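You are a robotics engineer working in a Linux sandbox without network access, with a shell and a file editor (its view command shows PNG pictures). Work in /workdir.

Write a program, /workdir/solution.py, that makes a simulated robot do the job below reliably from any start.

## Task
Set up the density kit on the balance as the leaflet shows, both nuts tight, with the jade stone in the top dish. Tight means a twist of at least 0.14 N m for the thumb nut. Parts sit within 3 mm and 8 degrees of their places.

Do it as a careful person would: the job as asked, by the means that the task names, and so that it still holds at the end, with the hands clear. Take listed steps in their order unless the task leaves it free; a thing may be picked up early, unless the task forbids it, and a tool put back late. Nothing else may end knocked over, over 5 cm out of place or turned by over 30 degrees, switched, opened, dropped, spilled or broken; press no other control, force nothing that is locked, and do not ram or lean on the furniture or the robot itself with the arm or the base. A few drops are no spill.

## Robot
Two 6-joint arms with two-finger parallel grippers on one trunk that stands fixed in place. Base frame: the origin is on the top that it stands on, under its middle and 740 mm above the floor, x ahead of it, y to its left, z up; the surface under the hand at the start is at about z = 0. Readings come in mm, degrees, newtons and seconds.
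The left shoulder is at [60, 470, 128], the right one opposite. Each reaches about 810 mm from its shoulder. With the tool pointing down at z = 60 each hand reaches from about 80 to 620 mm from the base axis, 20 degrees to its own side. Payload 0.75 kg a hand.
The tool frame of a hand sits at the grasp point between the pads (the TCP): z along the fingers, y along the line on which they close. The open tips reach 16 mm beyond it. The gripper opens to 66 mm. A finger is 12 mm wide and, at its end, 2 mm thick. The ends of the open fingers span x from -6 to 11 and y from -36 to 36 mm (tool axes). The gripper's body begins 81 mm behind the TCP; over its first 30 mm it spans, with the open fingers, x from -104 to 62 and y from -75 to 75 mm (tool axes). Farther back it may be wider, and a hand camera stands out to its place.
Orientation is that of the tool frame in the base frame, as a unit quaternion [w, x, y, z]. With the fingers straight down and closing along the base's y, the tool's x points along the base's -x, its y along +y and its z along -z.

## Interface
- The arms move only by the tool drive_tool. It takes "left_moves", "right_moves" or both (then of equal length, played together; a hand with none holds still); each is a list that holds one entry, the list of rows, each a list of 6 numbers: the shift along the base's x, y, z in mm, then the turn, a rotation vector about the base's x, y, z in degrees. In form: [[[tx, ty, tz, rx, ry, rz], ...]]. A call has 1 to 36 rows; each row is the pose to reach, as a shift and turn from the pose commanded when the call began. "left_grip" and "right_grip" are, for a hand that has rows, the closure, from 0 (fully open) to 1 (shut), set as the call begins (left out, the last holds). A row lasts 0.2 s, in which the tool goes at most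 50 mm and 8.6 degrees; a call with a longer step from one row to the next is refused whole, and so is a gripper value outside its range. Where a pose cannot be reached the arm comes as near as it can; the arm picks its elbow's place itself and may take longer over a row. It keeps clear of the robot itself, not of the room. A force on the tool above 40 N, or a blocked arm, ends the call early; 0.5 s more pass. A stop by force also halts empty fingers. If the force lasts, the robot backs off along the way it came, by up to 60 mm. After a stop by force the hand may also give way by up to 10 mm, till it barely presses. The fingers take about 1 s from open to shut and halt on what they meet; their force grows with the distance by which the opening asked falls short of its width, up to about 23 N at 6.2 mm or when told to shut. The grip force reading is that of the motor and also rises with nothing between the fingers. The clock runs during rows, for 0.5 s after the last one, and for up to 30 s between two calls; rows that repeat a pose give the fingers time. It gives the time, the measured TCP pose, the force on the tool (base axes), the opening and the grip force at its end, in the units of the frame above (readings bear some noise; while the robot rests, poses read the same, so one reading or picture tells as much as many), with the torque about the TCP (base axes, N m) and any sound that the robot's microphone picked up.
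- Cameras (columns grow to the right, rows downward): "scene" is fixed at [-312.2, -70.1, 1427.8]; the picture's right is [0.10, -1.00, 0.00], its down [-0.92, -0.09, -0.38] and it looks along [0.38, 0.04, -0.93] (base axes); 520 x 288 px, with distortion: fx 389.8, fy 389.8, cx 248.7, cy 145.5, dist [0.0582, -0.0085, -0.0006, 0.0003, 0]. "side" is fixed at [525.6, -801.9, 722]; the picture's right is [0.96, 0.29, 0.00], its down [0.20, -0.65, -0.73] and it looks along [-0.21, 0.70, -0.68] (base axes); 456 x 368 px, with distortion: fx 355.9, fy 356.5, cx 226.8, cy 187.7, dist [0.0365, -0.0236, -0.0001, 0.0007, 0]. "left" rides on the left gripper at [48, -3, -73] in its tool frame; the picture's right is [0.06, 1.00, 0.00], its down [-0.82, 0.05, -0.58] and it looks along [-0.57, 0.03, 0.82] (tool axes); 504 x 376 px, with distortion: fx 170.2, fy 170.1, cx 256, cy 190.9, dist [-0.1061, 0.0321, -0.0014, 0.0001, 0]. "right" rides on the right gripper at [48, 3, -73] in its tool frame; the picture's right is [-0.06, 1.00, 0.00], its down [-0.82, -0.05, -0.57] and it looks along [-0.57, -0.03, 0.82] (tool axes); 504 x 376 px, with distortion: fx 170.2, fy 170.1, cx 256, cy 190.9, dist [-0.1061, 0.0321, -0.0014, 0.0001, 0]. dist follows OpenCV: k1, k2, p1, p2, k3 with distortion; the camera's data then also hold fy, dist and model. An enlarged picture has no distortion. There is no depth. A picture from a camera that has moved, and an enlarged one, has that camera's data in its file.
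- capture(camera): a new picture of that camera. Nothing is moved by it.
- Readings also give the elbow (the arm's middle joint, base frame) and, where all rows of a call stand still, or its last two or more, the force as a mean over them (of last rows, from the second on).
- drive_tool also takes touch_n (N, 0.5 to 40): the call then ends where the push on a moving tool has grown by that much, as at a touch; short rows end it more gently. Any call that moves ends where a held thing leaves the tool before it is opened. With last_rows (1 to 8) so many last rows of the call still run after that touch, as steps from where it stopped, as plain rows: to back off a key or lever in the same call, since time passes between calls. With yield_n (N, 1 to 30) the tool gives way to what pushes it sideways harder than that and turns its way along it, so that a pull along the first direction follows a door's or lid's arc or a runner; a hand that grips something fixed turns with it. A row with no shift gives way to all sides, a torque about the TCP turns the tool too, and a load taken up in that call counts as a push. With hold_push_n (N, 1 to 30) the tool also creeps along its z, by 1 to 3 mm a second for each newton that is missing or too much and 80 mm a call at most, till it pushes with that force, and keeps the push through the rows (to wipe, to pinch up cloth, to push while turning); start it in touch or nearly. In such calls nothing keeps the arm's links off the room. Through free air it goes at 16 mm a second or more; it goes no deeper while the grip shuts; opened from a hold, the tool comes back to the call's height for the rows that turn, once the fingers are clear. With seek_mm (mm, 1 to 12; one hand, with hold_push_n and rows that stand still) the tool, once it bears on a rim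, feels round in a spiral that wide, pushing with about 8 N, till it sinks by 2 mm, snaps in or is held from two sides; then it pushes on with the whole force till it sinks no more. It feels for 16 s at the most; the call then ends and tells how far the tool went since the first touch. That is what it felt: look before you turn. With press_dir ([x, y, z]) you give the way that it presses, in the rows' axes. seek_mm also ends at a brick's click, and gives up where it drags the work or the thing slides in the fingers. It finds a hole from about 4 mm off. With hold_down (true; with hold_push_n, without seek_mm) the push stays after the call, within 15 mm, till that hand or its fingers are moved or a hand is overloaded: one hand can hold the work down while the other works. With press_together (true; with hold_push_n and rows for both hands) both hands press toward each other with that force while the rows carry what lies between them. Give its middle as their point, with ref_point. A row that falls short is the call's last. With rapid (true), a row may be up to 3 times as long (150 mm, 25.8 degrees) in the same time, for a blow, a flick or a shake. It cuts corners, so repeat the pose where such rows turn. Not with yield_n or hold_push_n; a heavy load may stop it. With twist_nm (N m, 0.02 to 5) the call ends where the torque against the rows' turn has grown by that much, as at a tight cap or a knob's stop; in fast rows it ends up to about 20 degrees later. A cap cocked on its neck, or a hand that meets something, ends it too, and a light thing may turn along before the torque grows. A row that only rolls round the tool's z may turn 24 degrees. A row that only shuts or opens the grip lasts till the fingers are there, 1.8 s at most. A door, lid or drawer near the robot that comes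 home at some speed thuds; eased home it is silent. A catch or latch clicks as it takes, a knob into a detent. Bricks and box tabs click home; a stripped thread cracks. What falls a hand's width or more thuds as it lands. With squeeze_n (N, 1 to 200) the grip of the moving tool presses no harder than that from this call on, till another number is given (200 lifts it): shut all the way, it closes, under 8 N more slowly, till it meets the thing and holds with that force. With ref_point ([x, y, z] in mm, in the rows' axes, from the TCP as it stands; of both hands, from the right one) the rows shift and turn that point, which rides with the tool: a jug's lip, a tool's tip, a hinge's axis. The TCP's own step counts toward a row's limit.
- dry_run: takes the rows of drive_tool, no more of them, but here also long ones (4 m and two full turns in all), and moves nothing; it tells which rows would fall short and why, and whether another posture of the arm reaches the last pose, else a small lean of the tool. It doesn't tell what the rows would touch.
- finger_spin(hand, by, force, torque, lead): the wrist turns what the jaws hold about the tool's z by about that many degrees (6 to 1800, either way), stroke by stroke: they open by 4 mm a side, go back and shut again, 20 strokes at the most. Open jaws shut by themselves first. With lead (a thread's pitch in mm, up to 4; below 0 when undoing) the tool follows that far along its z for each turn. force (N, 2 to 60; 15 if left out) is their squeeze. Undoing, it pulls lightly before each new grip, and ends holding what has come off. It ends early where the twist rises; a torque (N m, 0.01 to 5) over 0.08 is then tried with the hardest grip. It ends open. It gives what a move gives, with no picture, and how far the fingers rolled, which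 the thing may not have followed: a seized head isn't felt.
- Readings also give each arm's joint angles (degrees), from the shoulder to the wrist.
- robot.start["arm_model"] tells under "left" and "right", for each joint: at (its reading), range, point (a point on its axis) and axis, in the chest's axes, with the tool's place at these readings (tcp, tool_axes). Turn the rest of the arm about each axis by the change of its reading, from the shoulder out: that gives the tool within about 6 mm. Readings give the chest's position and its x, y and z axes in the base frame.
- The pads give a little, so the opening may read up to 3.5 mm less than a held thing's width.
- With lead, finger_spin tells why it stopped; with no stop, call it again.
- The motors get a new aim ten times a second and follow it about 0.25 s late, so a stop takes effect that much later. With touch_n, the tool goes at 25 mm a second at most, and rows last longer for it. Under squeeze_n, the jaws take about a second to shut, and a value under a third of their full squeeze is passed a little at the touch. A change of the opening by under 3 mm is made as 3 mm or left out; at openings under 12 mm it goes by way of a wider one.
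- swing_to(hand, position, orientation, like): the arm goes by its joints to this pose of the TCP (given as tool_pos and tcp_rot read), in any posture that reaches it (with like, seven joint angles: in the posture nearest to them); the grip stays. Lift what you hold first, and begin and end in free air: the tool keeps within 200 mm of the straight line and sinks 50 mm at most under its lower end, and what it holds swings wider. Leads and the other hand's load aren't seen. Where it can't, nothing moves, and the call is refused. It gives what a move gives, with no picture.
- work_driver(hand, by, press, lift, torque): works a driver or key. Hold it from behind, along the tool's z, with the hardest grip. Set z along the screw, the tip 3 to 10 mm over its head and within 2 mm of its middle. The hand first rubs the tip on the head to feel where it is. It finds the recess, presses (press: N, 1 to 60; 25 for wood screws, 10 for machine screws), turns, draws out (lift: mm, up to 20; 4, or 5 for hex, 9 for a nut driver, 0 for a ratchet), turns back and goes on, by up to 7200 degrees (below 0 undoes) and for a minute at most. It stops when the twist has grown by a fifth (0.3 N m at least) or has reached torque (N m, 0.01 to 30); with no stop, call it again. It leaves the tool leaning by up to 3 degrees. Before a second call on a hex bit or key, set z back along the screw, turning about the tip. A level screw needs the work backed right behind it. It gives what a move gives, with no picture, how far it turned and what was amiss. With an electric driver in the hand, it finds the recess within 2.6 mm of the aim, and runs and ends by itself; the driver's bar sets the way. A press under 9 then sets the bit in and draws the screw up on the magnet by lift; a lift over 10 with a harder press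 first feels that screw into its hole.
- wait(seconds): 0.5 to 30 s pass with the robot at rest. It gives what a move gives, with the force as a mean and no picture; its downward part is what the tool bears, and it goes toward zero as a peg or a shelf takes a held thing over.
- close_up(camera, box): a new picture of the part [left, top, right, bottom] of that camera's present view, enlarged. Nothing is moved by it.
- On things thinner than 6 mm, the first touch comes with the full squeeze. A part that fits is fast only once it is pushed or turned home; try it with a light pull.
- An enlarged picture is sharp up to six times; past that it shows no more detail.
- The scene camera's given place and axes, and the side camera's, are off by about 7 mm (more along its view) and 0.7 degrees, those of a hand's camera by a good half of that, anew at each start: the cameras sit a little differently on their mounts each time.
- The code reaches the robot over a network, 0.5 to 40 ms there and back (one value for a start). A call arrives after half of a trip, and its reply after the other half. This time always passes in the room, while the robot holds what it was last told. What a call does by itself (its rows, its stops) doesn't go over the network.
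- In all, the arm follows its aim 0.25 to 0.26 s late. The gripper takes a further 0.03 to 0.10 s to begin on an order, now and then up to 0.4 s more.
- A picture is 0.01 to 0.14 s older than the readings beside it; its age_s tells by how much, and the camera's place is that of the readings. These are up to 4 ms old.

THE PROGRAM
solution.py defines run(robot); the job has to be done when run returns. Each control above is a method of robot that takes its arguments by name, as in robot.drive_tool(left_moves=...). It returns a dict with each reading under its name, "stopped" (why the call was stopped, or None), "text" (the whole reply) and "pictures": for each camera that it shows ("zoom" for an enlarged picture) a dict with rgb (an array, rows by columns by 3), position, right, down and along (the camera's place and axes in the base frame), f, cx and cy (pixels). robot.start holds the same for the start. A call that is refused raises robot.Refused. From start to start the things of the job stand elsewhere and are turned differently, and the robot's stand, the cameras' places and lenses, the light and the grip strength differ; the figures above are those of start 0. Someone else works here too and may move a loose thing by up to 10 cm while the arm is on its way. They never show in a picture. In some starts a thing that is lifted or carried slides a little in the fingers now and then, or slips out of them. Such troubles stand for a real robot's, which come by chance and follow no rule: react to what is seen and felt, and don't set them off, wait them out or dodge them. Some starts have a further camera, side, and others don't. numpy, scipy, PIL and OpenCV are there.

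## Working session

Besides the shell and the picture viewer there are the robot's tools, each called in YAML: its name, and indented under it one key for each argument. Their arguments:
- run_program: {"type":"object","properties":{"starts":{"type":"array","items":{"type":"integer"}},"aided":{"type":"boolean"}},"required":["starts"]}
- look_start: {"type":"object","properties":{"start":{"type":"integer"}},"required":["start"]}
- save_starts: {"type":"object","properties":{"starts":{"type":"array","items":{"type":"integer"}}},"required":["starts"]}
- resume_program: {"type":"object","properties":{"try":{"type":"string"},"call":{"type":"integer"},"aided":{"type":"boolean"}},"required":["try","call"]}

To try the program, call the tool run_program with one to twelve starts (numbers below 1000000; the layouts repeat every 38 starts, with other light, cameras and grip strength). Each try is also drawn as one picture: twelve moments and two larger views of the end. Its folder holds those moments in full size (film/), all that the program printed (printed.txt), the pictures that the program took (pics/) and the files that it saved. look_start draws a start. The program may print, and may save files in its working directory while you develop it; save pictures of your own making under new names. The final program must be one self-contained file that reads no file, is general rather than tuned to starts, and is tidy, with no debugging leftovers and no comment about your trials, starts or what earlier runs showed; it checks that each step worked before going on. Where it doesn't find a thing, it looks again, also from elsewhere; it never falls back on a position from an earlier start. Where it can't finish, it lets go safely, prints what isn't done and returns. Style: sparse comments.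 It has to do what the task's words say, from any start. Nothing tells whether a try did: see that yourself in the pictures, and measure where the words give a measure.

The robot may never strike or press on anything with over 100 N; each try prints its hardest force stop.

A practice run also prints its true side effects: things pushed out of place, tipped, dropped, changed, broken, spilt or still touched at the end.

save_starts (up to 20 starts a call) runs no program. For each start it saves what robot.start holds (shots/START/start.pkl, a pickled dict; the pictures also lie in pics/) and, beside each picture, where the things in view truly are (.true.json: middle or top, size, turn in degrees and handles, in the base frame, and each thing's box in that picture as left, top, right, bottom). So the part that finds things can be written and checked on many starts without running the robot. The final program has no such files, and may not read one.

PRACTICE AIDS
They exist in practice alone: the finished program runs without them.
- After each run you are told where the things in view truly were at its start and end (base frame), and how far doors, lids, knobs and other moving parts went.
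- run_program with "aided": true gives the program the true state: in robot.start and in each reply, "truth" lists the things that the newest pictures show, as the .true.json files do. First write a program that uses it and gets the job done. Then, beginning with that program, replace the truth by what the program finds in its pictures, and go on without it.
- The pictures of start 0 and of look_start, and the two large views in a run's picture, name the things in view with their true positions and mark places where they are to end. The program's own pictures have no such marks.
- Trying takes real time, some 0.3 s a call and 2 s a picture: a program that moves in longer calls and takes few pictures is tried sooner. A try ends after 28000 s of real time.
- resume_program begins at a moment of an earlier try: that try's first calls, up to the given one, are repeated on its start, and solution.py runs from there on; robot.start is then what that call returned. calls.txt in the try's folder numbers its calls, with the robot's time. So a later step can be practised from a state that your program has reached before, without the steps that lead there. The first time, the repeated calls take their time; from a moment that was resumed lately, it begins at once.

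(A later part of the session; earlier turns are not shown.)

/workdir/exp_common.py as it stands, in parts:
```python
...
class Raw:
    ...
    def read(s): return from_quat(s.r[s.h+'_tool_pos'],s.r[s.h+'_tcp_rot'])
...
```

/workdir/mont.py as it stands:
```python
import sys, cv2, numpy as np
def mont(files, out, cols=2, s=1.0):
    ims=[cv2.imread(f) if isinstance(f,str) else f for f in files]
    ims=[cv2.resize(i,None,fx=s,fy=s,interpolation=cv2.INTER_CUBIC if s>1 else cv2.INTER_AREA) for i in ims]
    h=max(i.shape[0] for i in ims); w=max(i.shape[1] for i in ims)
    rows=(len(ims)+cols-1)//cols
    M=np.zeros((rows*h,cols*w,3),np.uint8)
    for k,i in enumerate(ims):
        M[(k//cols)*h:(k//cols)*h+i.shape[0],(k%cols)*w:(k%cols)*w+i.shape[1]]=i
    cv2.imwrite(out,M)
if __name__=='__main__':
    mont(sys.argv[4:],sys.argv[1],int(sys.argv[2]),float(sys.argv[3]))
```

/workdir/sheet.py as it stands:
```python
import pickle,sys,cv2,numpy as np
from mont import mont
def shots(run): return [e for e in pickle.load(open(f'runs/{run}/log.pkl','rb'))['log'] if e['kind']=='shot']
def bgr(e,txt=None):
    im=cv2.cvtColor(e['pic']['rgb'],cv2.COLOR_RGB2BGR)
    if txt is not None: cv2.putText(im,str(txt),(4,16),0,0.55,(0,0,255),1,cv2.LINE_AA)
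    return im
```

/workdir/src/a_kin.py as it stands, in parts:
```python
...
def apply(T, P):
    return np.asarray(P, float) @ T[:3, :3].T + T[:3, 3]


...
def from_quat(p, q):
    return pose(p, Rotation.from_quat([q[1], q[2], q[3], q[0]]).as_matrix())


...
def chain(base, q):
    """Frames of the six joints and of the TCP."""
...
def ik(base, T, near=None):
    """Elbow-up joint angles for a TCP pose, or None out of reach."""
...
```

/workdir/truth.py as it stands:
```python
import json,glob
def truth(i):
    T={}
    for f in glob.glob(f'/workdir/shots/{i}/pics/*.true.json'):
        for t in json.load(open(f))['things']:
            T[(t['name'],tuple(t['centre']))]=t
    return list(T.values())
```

View /workdir/start0/pics/000_scene.png

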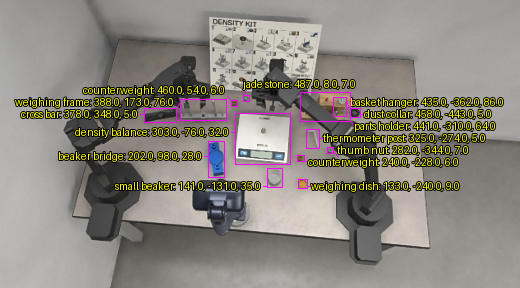

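View /workdir/start0/pics/000_side.png

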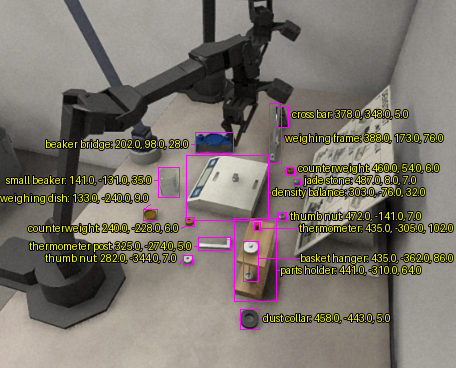

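```bash
cd /workdir; ls tmp runs/00[2-4]_start1 runs/002_start1/pics | head -80; cat > an4.py <<'E'
import pickle,sys
exec(open('src/a_kin.py').read())
np.set_printoptions(precision=2,suppress=True,linewidth=170)
base=np.array([60,-470,128.])
L=pickle.load(open('runs/008_start14/log.pkl','rb'))['log']
prev=None
for k,e in enumerate(L):
    r=e['r']; T=from_quat(r['right_tool_pos'],r['right_tcp_rot'])
    q=ik(base,T); qc=ik(base,e['cmd']); t=e.get('tag','')
    if t.startswith('st'):
        j=int(t[2])
        if L[k-1].get('tag')!=t: print('\n',t,end=': ')
        print('%.2f(%.2f)'%(q[j]-prev[j],qc[j]-q[j]),end=' ')
    if t.startswith('pulse'):
        j=int(t[5])
        if t.endswith('0.4'): print()
        print(t[5:],'%.2f'%(q[j]-prev[j]),end=' | ')
    if t=='rest': print('\n',q-prev,qc-q,r['right_force'],r.get('right_mean force'),end='')
    prev=q
print(); print(L[5]['r']['text'])
E
python3 an4.py
```

```text
runs/002_start1:
pics

runs/002_start1/pics:
000_left.json
000_left.png
000_right.json
000_right.png
000_scene.json
000_scene.png
000_side.json
000_side.png

runs/003_start1:
B.png
L.png
R.png
calls.txt
film
film.png
leaf.png
leaf0.png
leaf1.png
leaf2.png
leaf3.png
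pics
printed.txt
solution.py

runs/004_start1:
calls.txt
film
film.png
pics
printed.txt
solution.py

tmp:
a.png
b.png
bar.png
bridge.png
cal.pkl
cw.png
dish.png
frame.png
holder.png
nut.png
post.png

 st0+1: 2.91(0.25) 0.07(0.26) 0.18(0.16) 0.01(0.23) 0.24(0.06) -0.02(0.16) 0.04(0.20) 0.04(0.24) 0.19(0.13) 0.12(0.09) -0.01(0.18) 0.05(0.21) 0.07(0.21) 
 st0-1: -6.36(-0.38) -0.21(-0.25) -0.20(-0.13) -0.04(-0.18) -0.08(-0.18) -0.19(-0.08) -0.09(-0.07) -0.19(0.05) -0.03(-0.01) -0.02(-0.07) -0.13(-0.01) -0.13(0.04) -0.17(0.13) 
 st1+1: 2.38(0.15) 0.02(0.21) 0.09(0.19) 0.29(-0.02) 0.04(0.02) 0.02(0.08) 0.32(-0.16) 0.02(-0.10) -0.03(0.01) 0.12(-0.03) 0.20(-0.15) 0.16(-0.23) 0.01(-0.17) 
 st1-1: -4.71(-2.42) -0.16(-2.34) -0.08(-2.34) 0.02(-2.43) -0.01(-2.50) 0.06(-2.64) -0.29(-2.43) -0.08(-2.43) 0.00(-2.52) -0.08(-2.52) 0.04(-2.64) -0.41(-2.31) -0.04(-2.35) 
 st2+1: 2.73(-0.16) 0.10(-0.18) 0.07(-0.17) -0.04(-0.05) 0.20(-0.17) -0.07(-0.02) 0.06(0.00) 0.02(0.06) 0.33(-0.19) -0.10(-0.01) 0.14(-0.07) -0.12(0.13) 0.07(0.15) 
 st2-1: -5.72(-1.10) -0.53(-0.65) -0.06(-0.67) -0.09(-0.65) -0.05(-0.68) -0.35(-0.41) -0.03(-0.46) -0.20(-0.34) -0.06(-0.36) -0.05(-0.39) -0.03(-0.44) -0.03(-0.49) 0.07(-0.64) 
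 st3+1: 2.26(0.27) 0.11(0.24) -0.04(0.36) 0.06(0.38) -0.00(0.46) 0.37(0.17) -0.04(0.29) 0.11(0.26) 0.10(0.24) 0.00(0.31) 0.00(0.39) 0.51(-0.04) 0.00(0.04) 
 st3-1: -6.12(-0.80) -0.61(-0.27) 0.00(-0.35) -0.04(-0.40) 0.00(-0.48) -0.39(-0.17) -0.00(-0.25) -0.00(-0.33) 0.00(-0.41) -0.00(-0.49) 0.00(-0.57) -0.39(-0.25) -0.12(-0.22) 
 st4+1: 2.62(0.26) 0.28(0.06) -0.08(0.22) -0.05(0.35) 0.31(0.13) -0.03(0.23) 0.11(0.20) 0.18(0.11) -0.03(0.21) 0.05(0.25) 0.12(0.21) -0.04(0.34) 0.32(0.09) 
 st4-1: -6.05(-0.81) 0.00(-0.90) -0.20(-0.77) 0.01(-0.87) 0.01(-0.96) -0.71(-0.32) 0.01(-0.41) -0.56(0.07) -0.04(0.04) 0.02(-0.06) -0.02(-0.12) 0.03(-0.23) 0.00(-0.31) 
2 +0.4 -0.12 | 2 +0.5 -0.03 | 2 +0.6 -0.07 | 2 +0.7 0.05 | 2 +0.8 0.13 | 2 +0.9 0.21 | 2 +1.0 -0.04 | 2 +1.2 0.38 | 2 +1.4 0.58 | 
2 -0.4 -0.05 | 2 -0.5 -0.20 | 2 -0.6 -0.12 | 2 -0.7 -0.15 | 2 -0.8 -0.20 | 2 -0.9 -0.09 | 2 -1.0 -0.43 | 2 -1.2 -0.40 | 2 -1.4 -0.59 | 
4 +0.4 -0.02 | 4 +0.5 0.46 | 4 +0.6 0.12 | 4 +0.7 0.29 | 4 +0.8 0.18 | 4 +0.9 0.42 | 4 +1.0 0.30 | 4 +1.2 0.48 | 4 +1.4 0.64 | 
4 -0.4 -0.11 | 4 -0.5 -0.10 | 4 -0.6 -0.27 | 4 -0.7 0.01 | 4 -0.8 -0.10 | 4 -0.9 -0.32 | 4 -1.0 -0.67 | 4 -1.2 -0.41 | 4 -1.4 -0.25 | 
 [-0.01  0.   -0.06  0.    0.06 -0.03] [ 0.09 -1.26 -0.06 -0.15  0.05  0.51] [-1.1, -1.6, -2.0] [-1.41, -2.44, -1.89]
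 [-0.03 -0.06  0.05  0.05 -0.09  0.09] [ 0.12 -1.2  -0.11 -0.2   0.14  0.42] [-2.2, -1.3, -1.3] [-1.09, -1.78, -1.47]
 [-0.03 -0.   -0.03  0.    0.03 -0.04] [ 0.15 -1.2  -0.08 -0.2   0.11  0.45] [-1.2, -1.8, -1.6] [-1.02, -1.43, -1.5]
 [-0.01  0.01 -0.03  0.    0.02 -0.02] [ 0.16 -1.21 -0.05 -0.21  0.09  0.47] [-0.3, -1.3, -1.4] [-0.76, -1.27, -0.99]
 [-0.01  0.01 -0.03  0.    0.02 -0.02] [ 0.18 -1.22 -0.02 -0.21  0.07  0.49] [-1.4, -0.6, -1.0] [-0.59, -0.85, -1.11]
 [ 0.   -0.   -0.02  0.    0.02 -0.  ] [ 0.18 -1.21 -0.   -0.21  0.06  0.49] [-0.7, -0.6, -0.9] [-0.43, -0.66, -0.82]
 [-0.01  0.01 -0.03  0.    0.02 -0.02] [ 0.19 -1.22  0.03 -0.21  0.04  0.51] [-1.2, -0.3, -0.8] [-0.42, -0.63, -0.8]
 [-0.   -0.01 -0.   -0.01  0.03  0.11] [ 0.19 -1.21  0.03 -0.21  0.01  0.4 ] [0.2, -0.9, -0.2] [-0.36, -0.43, -0.49]
 [-0.01  0.01 -0.01  0.    0.   -0.01] [ 0.2  -1.22  0.05 -0.21  0.01  0.41] [-1.1, -0.9, 0.7] [-0.28, -0.45, -0.52]
 [ 0.03 -0.   -0.03 -0.    0.04  0.02] [ 0.17 -1.22  0.08 -0.21 -0.04  0.4 ] [-0.6, -0.2, 0.5] [-0.23, -0.33, -0.39]
clock: 5.8
left_tool_pos: [292.7, 383.9, 259.8]
left_tcp_rot: [-0.003, -0.001, 1.0, 0.0]
left_force: [-0.9, 0.1, 0.2]
left_torque: [0.04, 0.04, -0.01]
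left_grip_width: 66.0
left_finger_force: 0.0
left_joint angles: [20.2, -20.5, 0.0, 104.8, 0.1, 96.0, 20.2]
left_elbow: [13.8, 487.1, 430.0]
right_tool_pos: [276.0, -39.5, 165.1]
right_tcp_rot: [0.169, -0.027, 0.985, 0.0]
right_force: [-0.7, -2.6, -0.2]
right_torque: [0.08, 0.03, -0.01]
right_grip_width: 66.0
right_finger_force: 0.0
right_joint angles: [70.8, 19.5, 0.0, 77.6, -18.7, 76.4, 71.0]
right_elbow: [112.1, -321.8, 391.0]
right joints allow a turn about the tool's z of: [100.0, -240.0]
chest position: [-0.0, 0.0, 128.1]
chest axes: [[1.0, 0.0, 0.0], [0.0, 1.0, 0.0], [0.0, 0.0, 1.0]]
```

View /workdir/runs/003_start1/leaf.png

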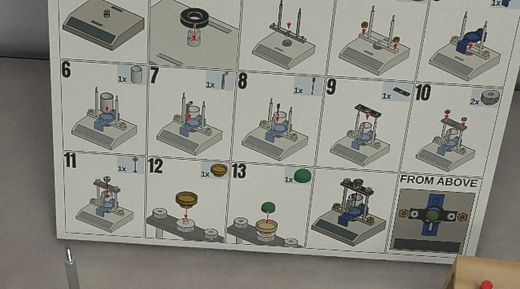

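```bash
cd /workdir; python3 - <<'E'
from sheet import *
S=shots('006_start1')
mont([bgr(S[i],i) for i in (0,1,18,19,22,23,28,29,32,33,36,37,44,45,52,53,66,67,76,77)],'tmp/a.png',5,0.75)
E
python3 -c "
from truth import truth
for t in truth(0): print({k:v for k,v in t.items() if k!='box'})"
```

```text
{'name': 'density balance', 'centre': [303.0, -76.0, 32.0], 'size': [200.0, 184.0, 64.0], 'yaw': -91.0, 'tilt': 0, 'foot_top_z': [0.0, 64.0]}
{'name': 'dust collar', 'centre': [458.0, -443.0, 5.0], 'size': [40.0, 40.0, 9.0], 'yaw': -161.0, 'tilt': 0, 'foot_top_z': [0.0, 9.0]}
{'name': 'weighing frame', 'centre': [388.0, 173.0, 76.0], 'size': [184.0, 28.0, 151.0], 'yaw': -85.0, 'tilt': 0, 'foot_top_z': [0.0, 151.0]}
{'name': 'counterweight', 'centre': [460.0, 54.0, 6.0], 'size': [24.0, 24.0, 12.0], 'yaw': 24.0, 'tilt': 0, 'foot_top_z': [0.0, 12.0]}
{'name': 'counterweight', 'centre': [240.0, -228.0, 6.0], 'size': [24.0, 24.0, 12.0], 'yaw': 78.0, 'tilt': 0, 'foot_top_z': [0.0, 12.0]}
{'name': 'beaker bridge', 'centre': [202.0, 98.0, 28.0], 'size': [62.0, 124.0, 55.0], 'yaw': -74.0, 'tilt': 0, 'foot_top_z': [0.0, 55.0]}
{'name': 'small beaker', 'centre': [141.0, -131.0, 35.0], 'size': [52.0, 52.0, 70.0], 'yaw': 71.0, 'tilt': 0, 'foot_top_z': [0.0, 70.0]}
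{'name': 'thermometer post', 'centre': [325.0, -274.0, 5.0], 'size': [11.0, 34.0, 78.0], 'yaw': 103.0, 'tilt': 90, 'foot_top_z': [-1.0, 11.0]}
{'name': 'thermometer', 'centre': [435.0, -305.0, 102.0], 'size': [10.0, 10.0, 84.0], 'yaw': -90.0, 'tilt': 0, 'foot_top_z': [60.0, 144.0]}
{'name': 'cross bar', 'centre': [378.0, 348.0, 5.0], 'size': [128.0, 32.0, 10.0], 'yaw': -73.0, 'tilt': 0, 'foot_top_z': [0.0, 10.0]}
{'name': 'basket hanger', 'centre': [435.0, -362.0, 86.0], 'size': [30.0, 30.0, 119.0], 'yaw': -90.0, 'tilt': 0, 'foot_top_z': [26.0, 145.0]}
{'name': 'weighing dish', 'centre': [133.0, -240.0, 9.0], 'size': [34.0, 34.0, 17.0], 'yaw': -168.0, 'tilt': 0, 'foot_top_z': [0.0, 17.0]}
{'name': 'jade stone', 'centre': [487.0, 8.0, 7.0], 'size': [21.0, 21.0, 14.0], 'yaw': -113.0, 'tilt': 0, 'foot_top_z': [0.0, 14.0]}
{'name': 'thumb nut', 'centre': [282.0, -344.0, 7.0], 'size': [22.0, 22.0, 13.0], 'yaw': -141.0, 'tilt': 0, 'foot_top_z': [0.0, 13.0]}
{'name': 'thumb nut', 'centre': [472.0, -141.0, 7.0], 'size': [22.0, 22.0, 13.0], 'yaw': -135.0, 'tilt': 0, 'foot_top_z': [0.0, 13.0]}
{'name': 'parts holder', 'centre': [441.0, -310.0, 64.0], 'size': [170.0, 60.0, 128.0], 'yaw': -90.0, 'tilt': 0, 'foot_top_z': [0.0, 128.0]}
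```

View /workdir/tmp/a.png

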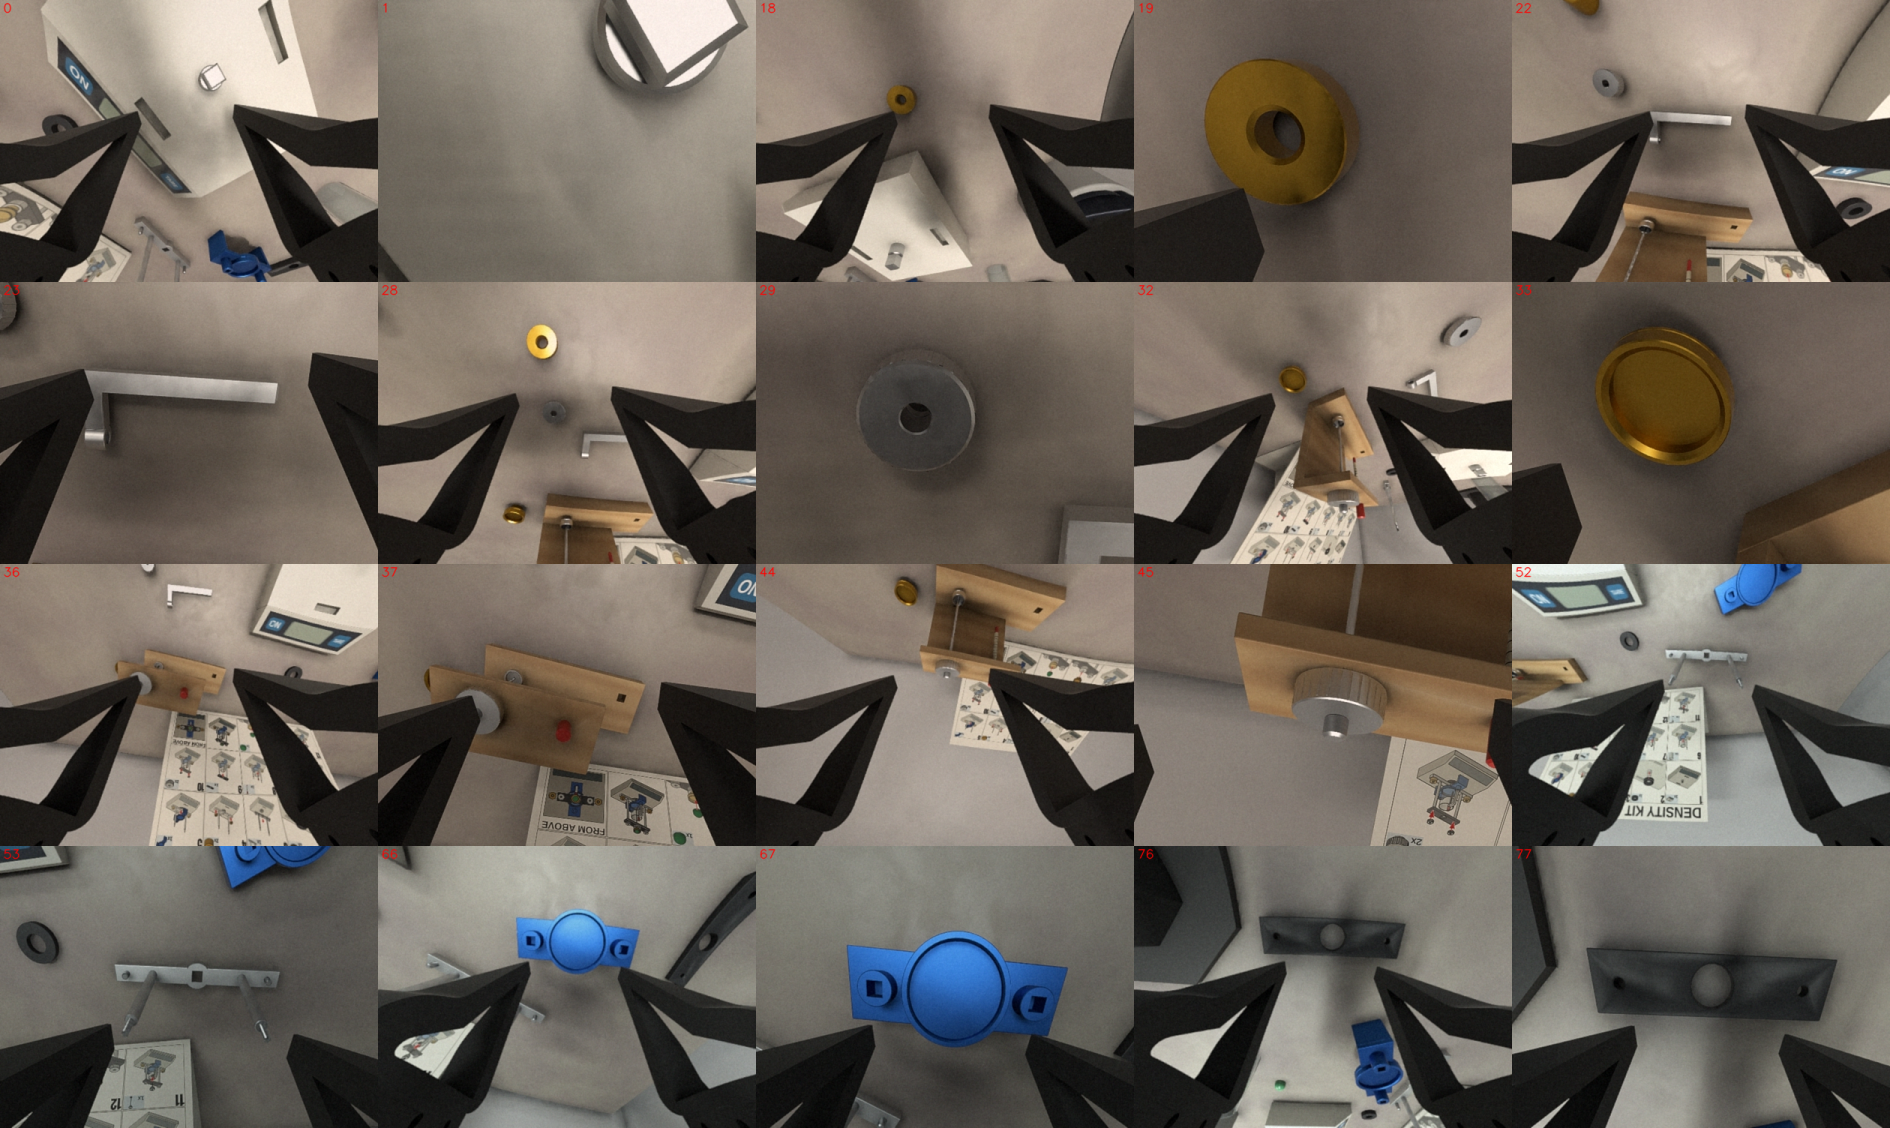

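```bash
cd /workdir; python3 - <<'E'
from mont import mont
mont([f'runs/003_start1/leaf{i}.png' for i in range(4)],'tmp/b.png',2,1.6)
E
```

```text
(no output)
```

View /workdir/tmp/b.png

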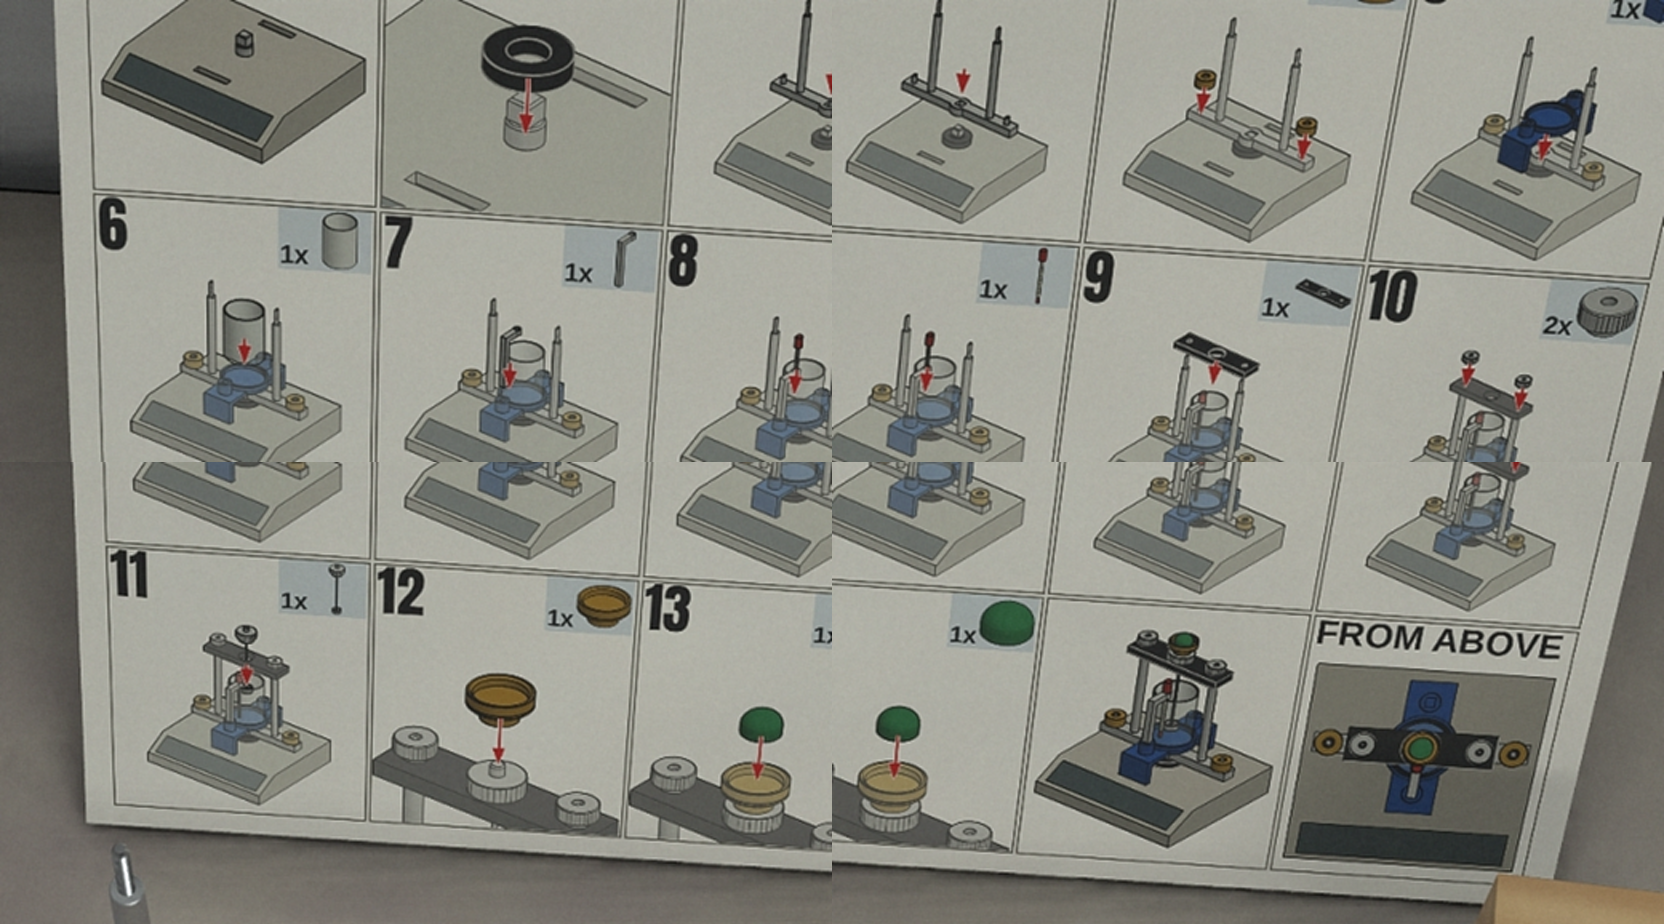

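```bash
cd /workdir; ls -la --time-style=full-iso runs/005_start1 runs/005_start9 runs/007_start9 runs/007_start14 | grep -E "printed|solution|film.png|log"; cat > an5.py <<'E'
import pickle,sys
exec(open('src/a_kin.py').read())
np.set_printoptions(precision=2,suppress=True,linewidth=170)
base=np.array([60,-470,128.])
L=pickle.load(open('runs/008_start14/log.pkl','rb'))['log']
prev=None; G={}
for k,e in enumerate(L):
    r=e['r']; T=from_quat(r['right_tool_pos'],r['right_tcp_rot'])
    q=ik(base,T); qc=ik(base,e['cmd']); t=e.get('tag','')
    if t.startswith('st') and L[k-1].get('tag')==t and L[k-2].get('tag')==t: G.setdefault(t,[]).append(np.r_[q-prev,qc-q])
    if t.startswith('pulse') or t=='mid': G.setdefault(t[:6],[]).append(np.r_[q-prev,qc-q])
    prev=q
for t,v in G.items():
    v=np.array(v); print(t,'rms dq',np.sqrt((v[:,:6]**2).mean(0)),'lag first',v[0,6:],'last',v[-1,6:])
def grav(base,q):
    F=chain(base,q); axes=np.array([F[j][:3,k] for j,k in enumerate((2,1,1,2,1,2))])
    ms=[(1,apply(F[1],[30,0,210]),0.8),(2,apply(F[2],[0,0,105]),0.32),(3,apply(F[3],[0,0,-50]),0.41),(4,apply(F[4],[0,0,45]),0.12),(5,apply(F[6],[-12,0,-100]),0.75)]
    t=np.zeros(6)
    for j in range(6):
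        for k,p,m in ms:
            if k>=j: t[j]+=axes[j]@np.cross((p-F[j][:3,3])/1000,[0,0,-9.81*m])
    return t
for run in ('006_start1','007_start9','007_start14','005_start1','005_start9'):
  L=pickle.load(open(f'runs/{run}/log.pkl','rb'))['log']
  for h in('right','left'):
    base=np.array([60,470 if h=='left' else -470,128.]); R=[]; prev=None
    for e in L:
        if e['h']!=h or e['kind']=='shot': continue
        r=e['r']
        if r['stopped']: break
        q=ik(base,from_quat(r[h+'_tool_pos'],r[h+'_tcp_rot'])); qc=ik(base,e['cmd'])
        if q is None or qc is None: continue
        if prev is not None and e['kind']=='go': R.append((q-prev,qc-q,grav(base,q)))
        prev=q
    if len(R)<10: continue
    print(run,h,len(R))
    for j in range(6):
        X=np.array([[1,g[j],np.sign(d[j]),np.sign(d[j])*abs(g[j]),l[j],d[j]] for d,l,g in R if abs(d[j])>.4])
        if len(X)<6: continue
        A=X[:,:4]; x=np.linalg.solve(A.T@A+.05*np.eye(4),A.T@X[:,4])
        print('   j',j,len(X),'g %.1f..%.1f'%(X[:,1].min(),X[:,1].max()),x,'res %.2f'%np.std(X[:,4]-A@x))
E
python3 an5.py
```

```text
-rw-r--r--  1 agent agent 1131321 1970-01-01 00:00:00.000000000 +0000 film.png
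-rw-r--r--  1 agent agent 2664554 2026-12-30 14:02:41.170555778 +0000 log.pkl
-rw-r--r--  1 agent agent    1536 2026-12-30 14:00:01.466866350 +0000 printed.txt
-rw-r--r--  1 agent agent    6101 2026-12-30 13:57:18.407118519 +0000 solution.py
-rw-r--r--  1 agent agent 1082986 1970-01-01 00:00:00.000000000 +0000 film.png
-rw-r--r--  1 agent agent 2665834 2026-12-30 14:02:36.310098631 +0000 log.pkl
-rw-r--r--  1 agent agent    1549 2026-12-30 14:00:01.685542517 +0000 printed.txt
-rw-r--r--  1 agent agent    6101 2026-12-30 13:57:19.055382961 +0000 solution.py
-rw-r--r--  1 agent agent  1258734 1970-01-01 00:00:00.000000000 +0000 film.png
-rw-r--r--  1 agent agent 50546109 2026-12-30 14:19:49.034593345 +0000 log.pkl
-rw-r--r--  1 agent agent        0 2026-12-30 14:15:11.713288015 +0000 printed.txt
-rw-r--r--  1 agent agent     7915 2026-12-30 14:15:11.301553800 +0000 solution.py
-rw-r--r--  1 agent agent  1202153 1970-01-01 00:00:00.000000000 +0000 film.png
-rw-r--r--  1 agent agent 50554474 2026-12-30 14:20:06.182593972 +0000 log.pkl
-rw-r--r--  1 agent agent        0 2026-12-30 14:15:11.709895065 +0000 printed.txt
-rw-r--r--  1 agent agent     7915 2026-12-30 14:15:11.301553800 +0000 solution.py
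st0+1 rms dq [0.12 0.04 0.03 0.08 0.04 0.11] lag first [ 0.16 -0.16 -0.56 -0.31  0.05  0.07] last [ 0.21 -0.32 -0.44 -0.27 -0.03  0.02]
st0-1 rms dq [0.13 0.04 0.06 0.06 0.08 0.11] lag first [-0.13 -0.4  -0.5  -0.25 -0.13  0.04] last [ 0.13 -0.48 -0.47 -0.29  0.06  0.49]
st1+1 rms dq [0.03 0.16 0.09 0.1  0.1  0.16] lag first [ 0.19  0.19 -0.62 -0.14  0.4  -0.08] last [ 0.16 -0.17 -0.43 -0.06 -0.05  0.25]
st1-1 rms dq [0.02 0.16 0.09 0.04 0.18 0.07] lag first [ 0.08 -2.34 -0.68 -0.1   0.22  0.08] last [ 0.11 -2.35 -0.32 -0.17  0.19  0.08]
st2+1 rms dq [0.03 0.06 0.14 0.11 0.1  0.08] lag first [ 0.15 -0.1  -0.17 -0.26  0.24  0.19] last [ 0.21 -0.33  0.15 -0.13  0.03  0.25]
st2-1 rms dq [0.02 0.05 0.13 0.04 0.12 0.05] lag first [ 0.19 -0.4  -0.67 -0.18 -0.05  0.34] last [ 0.17 -0.52 -0.64 -0.36  0.05  0.33]
st3+1 rms dq [0.03 0.03 0.16 0.2  0.2  0.23] lag first [ 0.14 -0.67  0.61  0.36 -0.48  0.  ] last [ 0.15 -0.74  0.02  0.04 -0.43  0.46]
st3-1 rms dq [0.01 0.03 0.05 0.17 0.08 0.03] lag first [ 0.12 -0.66 -0.07 -0.35 -0.11  0.31] last [ 0.16 -0.78 -0.02 -0.22 -0.2   0.19]
st4+1 rms dq [0.02 0.04 0.07 0.05 0.16 0.09] lag first [ 0.11 -0.83 -0.06 -0.17  0.22  0.25] last [ 0.15 -0.84 -0.19 -0.31  0.09  0.09]
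st4-1 rms dq [0.02 0.05 0.08 0.09 0.28 0.11] lag first [ 0.1  -0.92 -0.02 -0.15 -0.77  0.16] last [ 0.12 -0.91 -0.11 -0.32 -0.31  0.23]
mid rms dq [0.07 0.04 0.1  0.1  0.16 0.15] lag first [ 0.07 -1.23 -0.41 -0.19 -0.05  0.24] last [ 0.12 -1.15 -0.29 -0.14 -0.14  0.08]
pulse2 rms dq [0.08 0.04 0.28 0.13 0.17 0.14] lag first [ 0.09 -1.29 -0.29 -0.2  -0.11  0.29] last [ 0.01 -1.11  0.15  0.01 -0.09 -0.1 ]
pulse4 rms dq [0.07 0.06 0.09 0.11 0.34 0.19] lag first [ 0.12 -1.31 -0.25 -0.09 -0.08  0.28] last [ 0.08 -1.26 -0.13 -0.15  0.11  0.48]
006_start1 right 97
   j 0 32 g 0.0..0.0 [-5.48  0.   -1.7   0.  ] res 5.75
   j 1 66 g 0.2..9.0 [ 5.72 -0.69  0.83  0.07] res 3.34
   j 2 81 g 2.9..4.4 [-3.39 -0.1  -4.4   1.3 ] res 3.71
   j 3 67 g -0.5..0.5 [ 4.36  2.81 -4.87 12.01] res 16.44
   j 4 80 g -0.2..0.5 [-1.21  2.08  1.25 -3.96] res 4.68
   j 5 73 g -0.0..0.0 [  2.22  17.6   -0.92 -20.69] res 17.32
006_start1 left 53
   j 0 16 g 0.0..0.0 [0.05 0.   0.28 0.  ] res 0.18
   j 1 36 g 0.9..8.0 [ 0.14 -0.19  0.4   0.09] res 0.37
   j 2 44 g 3.0..4.2 [ 0.66 -0.28  0.39  0.04] res 0.27
   j 3 37 g -0.5..0.5 [ 0.03 -0.77  0.13  0.33] res 0.25
   j 4 43 g -0.2..0.3 [ 0.09 -0.18  0.34  0.04] res 0.28
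   j 5 39 g -0.0..0.0 [ 0.01  0.02  0.25 -0.02] res 0.31
007_start9 right 85
   j 0 68 g 0.0..0.0 [0.04 0.   0.19 0.  ] res 0.13
   j 1 61 g 3.5..9.1 [ 0.39 -0.25  1.09  0.01] res 0.50
   j 2 75 g 3.6..4.3 [ 3.13 -0.85 -1.76  0.59] res 0.58
   j 3 64 g -0.5..0.3 [-0.01 -0.66  0.1   0.53] res 0.20
   j 4 71 g 0.0..0.6 [-0.1  -0.11  0.25  0.29] res 0.35
   j 5 67 g -0.0..0.0 [0.   1.48 0.26 0.58] res 0.23
007_start9 left 60
   j 0 48 g 0.0..0.0 [-0.04  0.    0.22  0.  ] res 0.12
   j 1 49 g 3.5..8.3 [-0.03 -0.18  0.57  0.08] res 0.28
   j 2 41 g 3.7..4.1 [-1.26  0.24 -0.13  0.15] res 0.55
   j 3 50 g -0.3..0.4 [-0.03 -0.75  0.18 -0.04] res 0.13
   j 4 48 g -0.1..0.3 [-0.   -1.    0.23 -0.02] res 0.30
   j 5 48 g -0.0..0.0 [-0.06 -0.02  0.23  0.4 ] res 0.20
007_start14 right 88
   j 0 73 g 0.0..0.0 [-0.03  0.    0.22  0.  ] res 0.13
   j 1 62 g 1.4..8.6 [-0.24 -0.15  0.62  0.08] res 0.20
   j 2 68 g 3.6..4.2 [ 0.82 -0.32  0.46  0.01] res 0.39
   j 3 71 g -0.6..0.2 [ 0.05 -0.46  0.16  0.37] res 0.16
   j 4 77 g -0.2..0.4 [ 0.04 -0.03  0.22  0.25] res 0.27
   j 5 73 g -0.0..0.1 [ 0.01  0.38  0.22 -0.55] res 0.19
007_start14 left 55
   j 0 41 g 0.0..0.0 [0.02 0.   0.18 0.  ] res 0.10
   j 1 34 g 3.6..8.9 [-0.68 -0.1   0.11  0.13] res 0.31
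   j 2 39 g 3.5..4.3 [ 0.69 -0.26 -1.64  0.48] res 0.58
   j 3 42 g -0.3..0.3 [-0.05 -0.51  0.25 -0.55] res 0.12
   j 4 41 g -0.1..0.4 [-0.03  0.    0.31  0.16] res 0.37
   j 5 44 g -0.0..0.0 [ 0.03 -0.15  0.23 -0.35] res 0.16
005_start1 right 282
   j 0 86 g 0.0..0.0 [0.02 0.   0.16 0.  ] res 0.11
   j 1 51 g 2.8..7.8 [-0.17 -0.13  0.52  0.08] res 0.12
   j 2 75 g 3.8..4.0 [-0.21 -0.08  0.07  0.07] res 0.22
   j 3 75 g -0.0..0.1 [ 0.02 -0.68  0.18  0.05] res 0.14
   j 4 75 g -0.1..0.1 [ 0.14 -1.51  0.21  1.  ] res 0.20
   j 5 82 g -0.0..0.0 [ 0.03 -0.04  0.19  0.04] res 0.17
005_start9 right 282
   j 0 87 g 0.0..0.0 [0.08 0.   0.19 0.  ] res 0.16
   j 1 48 g 2.8..7.8 [-0.18 -0.12  0.58  0.09] res 0.22
   j 2 74 g 3.8..4.0 [-2.07  0.37 -0.69  0.3 ] res 0.43
   j 3 80 g -0.0..0.1 [ 0.04 -0.79  0.15  0.08] res 0.13
   j 4 80 g -0.1..0.1 [ 0.2  -1.66  0.28  0.26] res 0.26
   j 5 85 g -0.0..0.0 [0.08 0.04 0.18 0.03] res 0.20
```

```bash
cd /workdir; cat exp2.py | head -50; cat > an6.py <<'E'
import pickle,sys
exec(open('src/a_kin.py').read())
np.set_printoptions(precision=2,suppress=True,linewidth=170)
base=np.array([60,-470,128.]); h='right'
for run in('005_start1','005_start9','007_start14'):
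    L=pickle.load(open(f'runs/{run}/log.pkl','rb'))['log']; prev=None; out=[]
    for e in L:
        if e['h']!=h or e['kind']=='shot': continue
        r=e['r']; q=ik(base,from_quat(r[h+'_tool_pos'],r[h+'_tcp_rot'])); qc=ik(base,e['cmd'])
        if prev is not None and abs(qc[2]-pc[2])>.05: out.append('%+.1f:%+.2f'%(qc[2]-pc[2],qc[2]-q[2]))
        prev=q; pc=qc
    print(run,' '.join(out[:110]))
E
python3 an6.py; sed -n 1,30p exp3.py
```

```text
CAM=np.array([48,0,-73.])
def view_pose(X,d,tilt,az,off=15):
    # sight line leans by tilt toward azimuth az
    R=(rz(az)@ry(-(tilt-off))@DOWN)
    ray=R[:3,:3]@np.array([-np.sin(np.radians(off)),0,np.cos(np.radians(off))])
    return pose(np.array(X)-d*ray-R[:3,:3]@CAM,R[:3,:3])
def projw(p,X):
    d=np.array(X)-p['position']; c=np.array([[d@p['right'],d@p['down'],d@p['along']]])
    K=np.array([[p['f'],0,p['cx']],[0,p['fy'],p['cy']],[0,0,1]])
    return cv2.projectPoints(c,np.zeros(3),np.zeros(3),K,np.array(p['dist']))[0][0,0]
def run(robot):
    A={h:Raw(robot,h) for h in('left','right')}
    home={'left':pose([300,400,260])@DOWN,'right':pose([300,-400,260])@DOWN}
    for h in A: A[h].swing(home[h])
    def visit(h,name,X,rad,views):
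        a=A[h]
        for d,tilt,az in views:
            T=view_pose(X,d,tilt,az); q=ik(a.base,T)
            if q is None or (q<Q_LOW+3).any() or (q>Q_HIGH-3).any(): print('skip',name,d,tilt,az); continue
            up=a.cmd.copy(); up[2,3]=max(up[2,3],200); a.go(up)
            U=T.copy(); U[2,3]=max(U[2,3],200); a.go(U); a.go(T)
            p=a.shot(name); u=projw(p,X); w=170*(rad/d+0.1)*1.33
            if w<200: a.shot(name,[max(0,u[0]-w),max(0,u[1]-w*.75),min(503,u[0]+w),min(375,u[1]+w*.75)])
        up=a.cmd.copy(); up[2,3]=max(up[2,3],200); a.go(up)
    V=[(120,5,30),(130,55,30),(130,55,-20)]
    visit('right','pin',[237,-29,55],12,[(120,5,60),(130,55,60),(130,65,100),(130,55,10)])
    visit('right','balance',[237,-29,45],200,[(220,5,60),(220,40,60),(250,55,90),(250,45,10),(250,10,-20),(250,10,120),(260,30,-90)])
    visit('right','collar',[394,-88,5],22,[(120,5,60),(130,40,90)])
    visit('right','cw',[133,-179,6],14,[(120,5,60),(130,55,80)])
    visit('right','post',[298,-256,5],42,[(120,5,0),(130,50,0),(140,50,80)])
    visit('right','nut',[264,-330,7],14,[(120,5,0),(130,50,20)])
    visit('right','dish',[444,-377,9],20,[(170,25,50),(140,55,50)])
    visit('right','holder',[431,-245,70],100,[(230,10,0),(220,55,0),(220,60,60)])
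    visit('right','hanger',[422,-296,135],25,[(130,10,0),(130,65,0)])
    visit('right','thermo',[425,-240,135],25,[(130,10,0),(130,65,0)])
    visit('right','basket',[422,-296,40],25,[(170,55,0)])
    A['right'].go(home['right'])
    visit('left','frame',[439,178,70],110,[(260,20,-10),(220,55,-10),(220,50,-60)])
    visit('left','hub',[439,178,8],30,[(170,45,-10)])
    visit('left','fend',[451,261,8],25,[(150,40,-70)])
    visit('left','ftop',[446,225,140],25,[(120,10,-10),(120,65,-10)])
    visit('left','bridge',[324,266,40],70,[(140,5,20),(150,55,20),(150,55,-70)])
    visit('left','socket',[310,306,50],20,[(120,5,-70),(120,40,-70)])
    visit('left','bar',[248,425,5],70,[(130,5,-90),(140,45,-70)])
    visit('left','beaker',[125,241,40],45,[(150,5,-70),(160,55,-70)])
    visit('left','jade',[175,158,7],14,[(120,5,-70),(130,35,-30)])
    dump(robot)
005_start1 +16.1:-0.13 +3.0:-0.05 +0.2:+0.01 +0.2:+0.20 +0.1:-0.04 -1.0:-0.80 -1.0:-0.82 -0.5:-0.88 -0.5:-0.93 -0.5:-0.72 -0.2:-0.56 -0.2:-0.72 -1.6:-1.12 +2.0:-0.22 +1.0:-0.30 -2.9:-1.18 +0.8:-0.30 +0.1:-0.25 +0.3:-0.49 +1.2:-0.54 +1.7:-0.15 +0.4:-0.14 -4.6:-0.88 +0.2:-0.47 +3.7:-0.52 +0.8:+0.04 -2.5:-1.31 +1.7:-0.33 -3.0:-0.92 +1.9:-0.36 -1.8:-0.72 +1.4:-0.73 +1.4:-0.18 -3.9:-0.83 +2.7:-0.01 +1.3:-0.18 -2.4:-0.96 -0.7:-0.95 -0.5:-1.23 +1.7:-0.62 +0.1:-0.42 -3.0:-1.18 +2.2:-0.47 -1.3:-1.30 +1.1:-0.73 +2.1:-0.47 -1.0:-0.79 -1.0:-0.89 +1.9:+0.06 -2.1:-0.81 -1.6:-0.96 +1.9:-0.07 -1.1:-0.82 +0.8:-0.75 +40.4:+0.15 +7.4:+0.19 +3.0:-0.01 +0.2:-0.08 +0.2:-0.25 +0.1:-0.24 -1.0:-0.81 -1.0:-0.83 -0.5:-0.80 -0.5:-0.84 -0.5:-0.74 -0.2:-0.74 -0.2:-0.82 -1.6:-0.73 +2.0:+0.09 -1.6:-0.68 +0.4:-0.28 +1.2:+0.02 -0.3:-0.29 -0.6:-0.74 +1.8:+0.03 +0.1:-0.02 -0.9:-0.88 +1.5:+0.03 -2.4:-0.83 +0.3:-0.51 +1.1:+0.01 -2.1:-0.79 +1.5:-0.04 -1.3:-0.79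 -0.7:-0.91 +2.2:-0.08 +1.9:-0.08 -0.3:-0.42 -3.2:-1.03 +1.2:-0.08 +1.0:-0.19 +0.7:-0.06 -1.9:-0.84 +2.0:+0.06 -2.0:-0.76 -0.8:-0.72 +1.2:+0.19 +1.7:+0.14 -1.0:-0.76 +1.1:+0.00 -0.2:-0.37 -5.4:-0.78 +3.4:+0.15 +0.5:-0.13 -1.3:-0.59 +0.9:+0.16 -0.8:-0.72 +4.0:+0.26
005_start9 +16.1:+0.13 +3.0:+0.46 +0.2:+0.01 +0.2:+0.13 +0.1:+0.18 -1.0:-0.70 -1.0:-1.11 -0.5:-1.00 -0.5:-1.30 -0.5:-1.25 -0.2:-1.20 -0.2:-0.86 -1.6:-0.74 +2.0:-0.09 +1.0:+0.04 -2.9:-1.06 +0.8:+0.17 +0.1:-0.57 +0.3:-0.24 +1.2:-0.05 +1.7:-0.09 +0.4:-0.85 -4.6:-1.77 +0.2:-0.85 +3.7:-0.99 +0.8:-1.11 -2.5:-2.52 +1.7:-1.22 -3.0:-1.76 +1.9:-0.41 -1.8:-1.61 +1.4:-0.26 +1.4:-0.39 -3.9:-1.17 +2.7:-0.10 +1.3:-0.22 -2.4:-0.84 -0.7:-1.07 -0.5:-1.16 +1.7:-0.66 +0.1:-0.66 -3.0:-0.78 +2.2:+1.01 -1.3:-0.64 +1.1:+0.00 +2.1:-0.16 -1.0:-0.96 -1.0:-0.88 +1.9:-0.10 -2.1:-0.73 -1.6:-1.32 +1.9:+0.01 -1.1:-0.97 +0.8:-0.67 +40.4:+0.30 +7.4:+0.62 +3.0:-0.21 +0.2:-0.36 +0.2:-0.30 +0.1:-0.29 -1.0:-1.08 -1.0:-0.96 -0.5:-1.08 -0.5:-1.22 -0.5:-1.27 -0.2:-0.91 -0.2:-1.05 -1.6:-1.16 +2.0:-0.05 -1.6:-0.92 +0.4:-0.21 +1.2:+0.00 -0.3:-0.31 -0.6:-0.83 +1.8:-0.04 +0.1:-0.06 -0.9:-0.98 +1.5:-0.11 -2.4:-1.26 +0.3:-0.90 +1.1:+0.16 -2.1:-1.16 +1.5:-0.04 -1.3:-0.88 -0.7:-1.02 +2.2:+0.02 +1.9:+0.56 -0.3:+0.16 -3.2:-0.92 +1.2:+0.34 +1.0:+0.04 +0.7:-0.08 -1.9:-1.51 +2.0:-0.05 -2.0:-1.07 -0.8:-1.21 +1.2:-0.06 +1.7:+0.06 -1.0:-0.92 +1.1:+0.08 -0.2:-0.38 -5.4:-0.79 +3.4:+0.25 +0.5:+0.05 -1.3:-0.95 +0.9:+0.08 -0.8:-0.78 +4.0:+0.00
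007_start14 -44.3:-0.64 +0.6:+0.04 +0.4:-0.39 +2.9:+0.33 +2.9:+0.88 +2.9:+0.37 +2.9:+0.05 +21.4:+0.16 -1.5:-0.90 +3.0:-0.04 -15.8:-1.05 -44.3:+0.52 +6.1:+0.13 +6.1:+1.00 +6.1:+0.25 +6.1:+0.44 +6.1:+0.04 +6.1:+0.53 -1.8:-0.82 +1.5:-0.14 -3.0:-1.12 -5.3:-0.88 +12.2:-0.23 +63.8:+0.26 -6.1:-1.29 -6.1:-1.32 -6.1:-1.17 -6.1:-0.88 -6.1:-1.30 -6.1:-0.91 -6.1:-1.01 -6.1:-1.29 -2.0:-1.08 +1.5:-0.08 -3.0:-0.67 -49.1:-1.94 +6.5:+0.37 +6.5:+0.30 +6.5:-0.22 -0.8:-0.46 -0.8:-0.73 -0.8:-0.30 -0.5:-0.29 +60.6:+0.06 +1.5:+0.48 -3.0:-0.83 -5.5:-0.74 -9.1:-0.91 -9.1:-1.18 -9.1:-1.46 -9.1:-0.97 -9.1:-0.87 -6.1:-1.31 +1.0:-0.28 +1.0:-0.49 +0.3:-0.53 +3.2:-0.73 +3.2:-0.37 +1.1:-0.44 -1.5:-0.75 +3.0:-0.22 -26.0:-0.92 +77.7:-0.03 -2.2:-1.15 -2.2:-1.07 -2.2:-0.86 -2.2:-1.28 -2.2:-0.95 -2.2:-1.21 -1.5:-1.06
CAM=np.array([48,0,-73.])
def view_pose(X,d,tilt,az,roll,off=10):
    R=(rz(az)@ry(-tilt)@rz(roll)@DOWN)
    ray=R[:3,:3]@np.array([-np.sin(np.radians(off)),0,np.cos(np.radians(off))])
    return pose(np.array(X)-d*ray-R[:3,:3]@CAM,R[:3,:3])
def okq(a,T):
    q=ik(a.base,T)
    if q is None or (q<Q_LOW+5).any() or (q>Q_HIGH-5).any() or q[4]<15 or abs(q[3])>100 or q[2]<25: return None
    F=chain(a.base,q)
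    if F[2][1,3]>510 or T[2,3]<185 or T[0,3]>470 or np.hypot(*T[:2,3])<170 or np.hypot(*F[4][:2,3])<170: return None
    return q
def run(robot):
    rng=np.random.default_rng(1)
    b=[t for t in robot.start['truth'] if t['name']=='density balance'][0]
    X=np.array(b['centre']); X[2]=42
    A={h:Raw(robot,h) for h in('left','right')}
    home={'left':pose([330,420,260])@DOWN,'right':pose([330,-420,260])@DOWN}
    for h in A: A[h].swing(home[h])
    def jmove(a,T):
        q0,q1=ik(a.base,a.cmd),ik(a.base,T)
        n=int(np.abs(q1-q0).max()/4.5)+1
        Ts=[fk(a.base,q0+(q1-q0)*(i+1)/n) for i in range(n)]
        for i in range(0,n,30):
            rows=[list(map(float,diff(t,a.cmd))) for t in Ts[i:i+30]]
            if max(np.abs(np.diff(np.array([[0]*6]+rows),axis=0)).max(0)/[28,28,28,5,5,5])>1: 
                for t in Ts[i:i+30][2::3]+[Ts[i:i+30][-1]]: a.go(t)
                continue
            a.r=robot.drive_tool(**{a.h+'_moves':[rows]}); a.cmd=Ts[i:i+30][-1]
            LOG.append(dict(kind='go',h=a.h,cmd=a.cmd,r=strip(a.r),tag='far'))
    for h,N in(('right',22),('left',14)):
```

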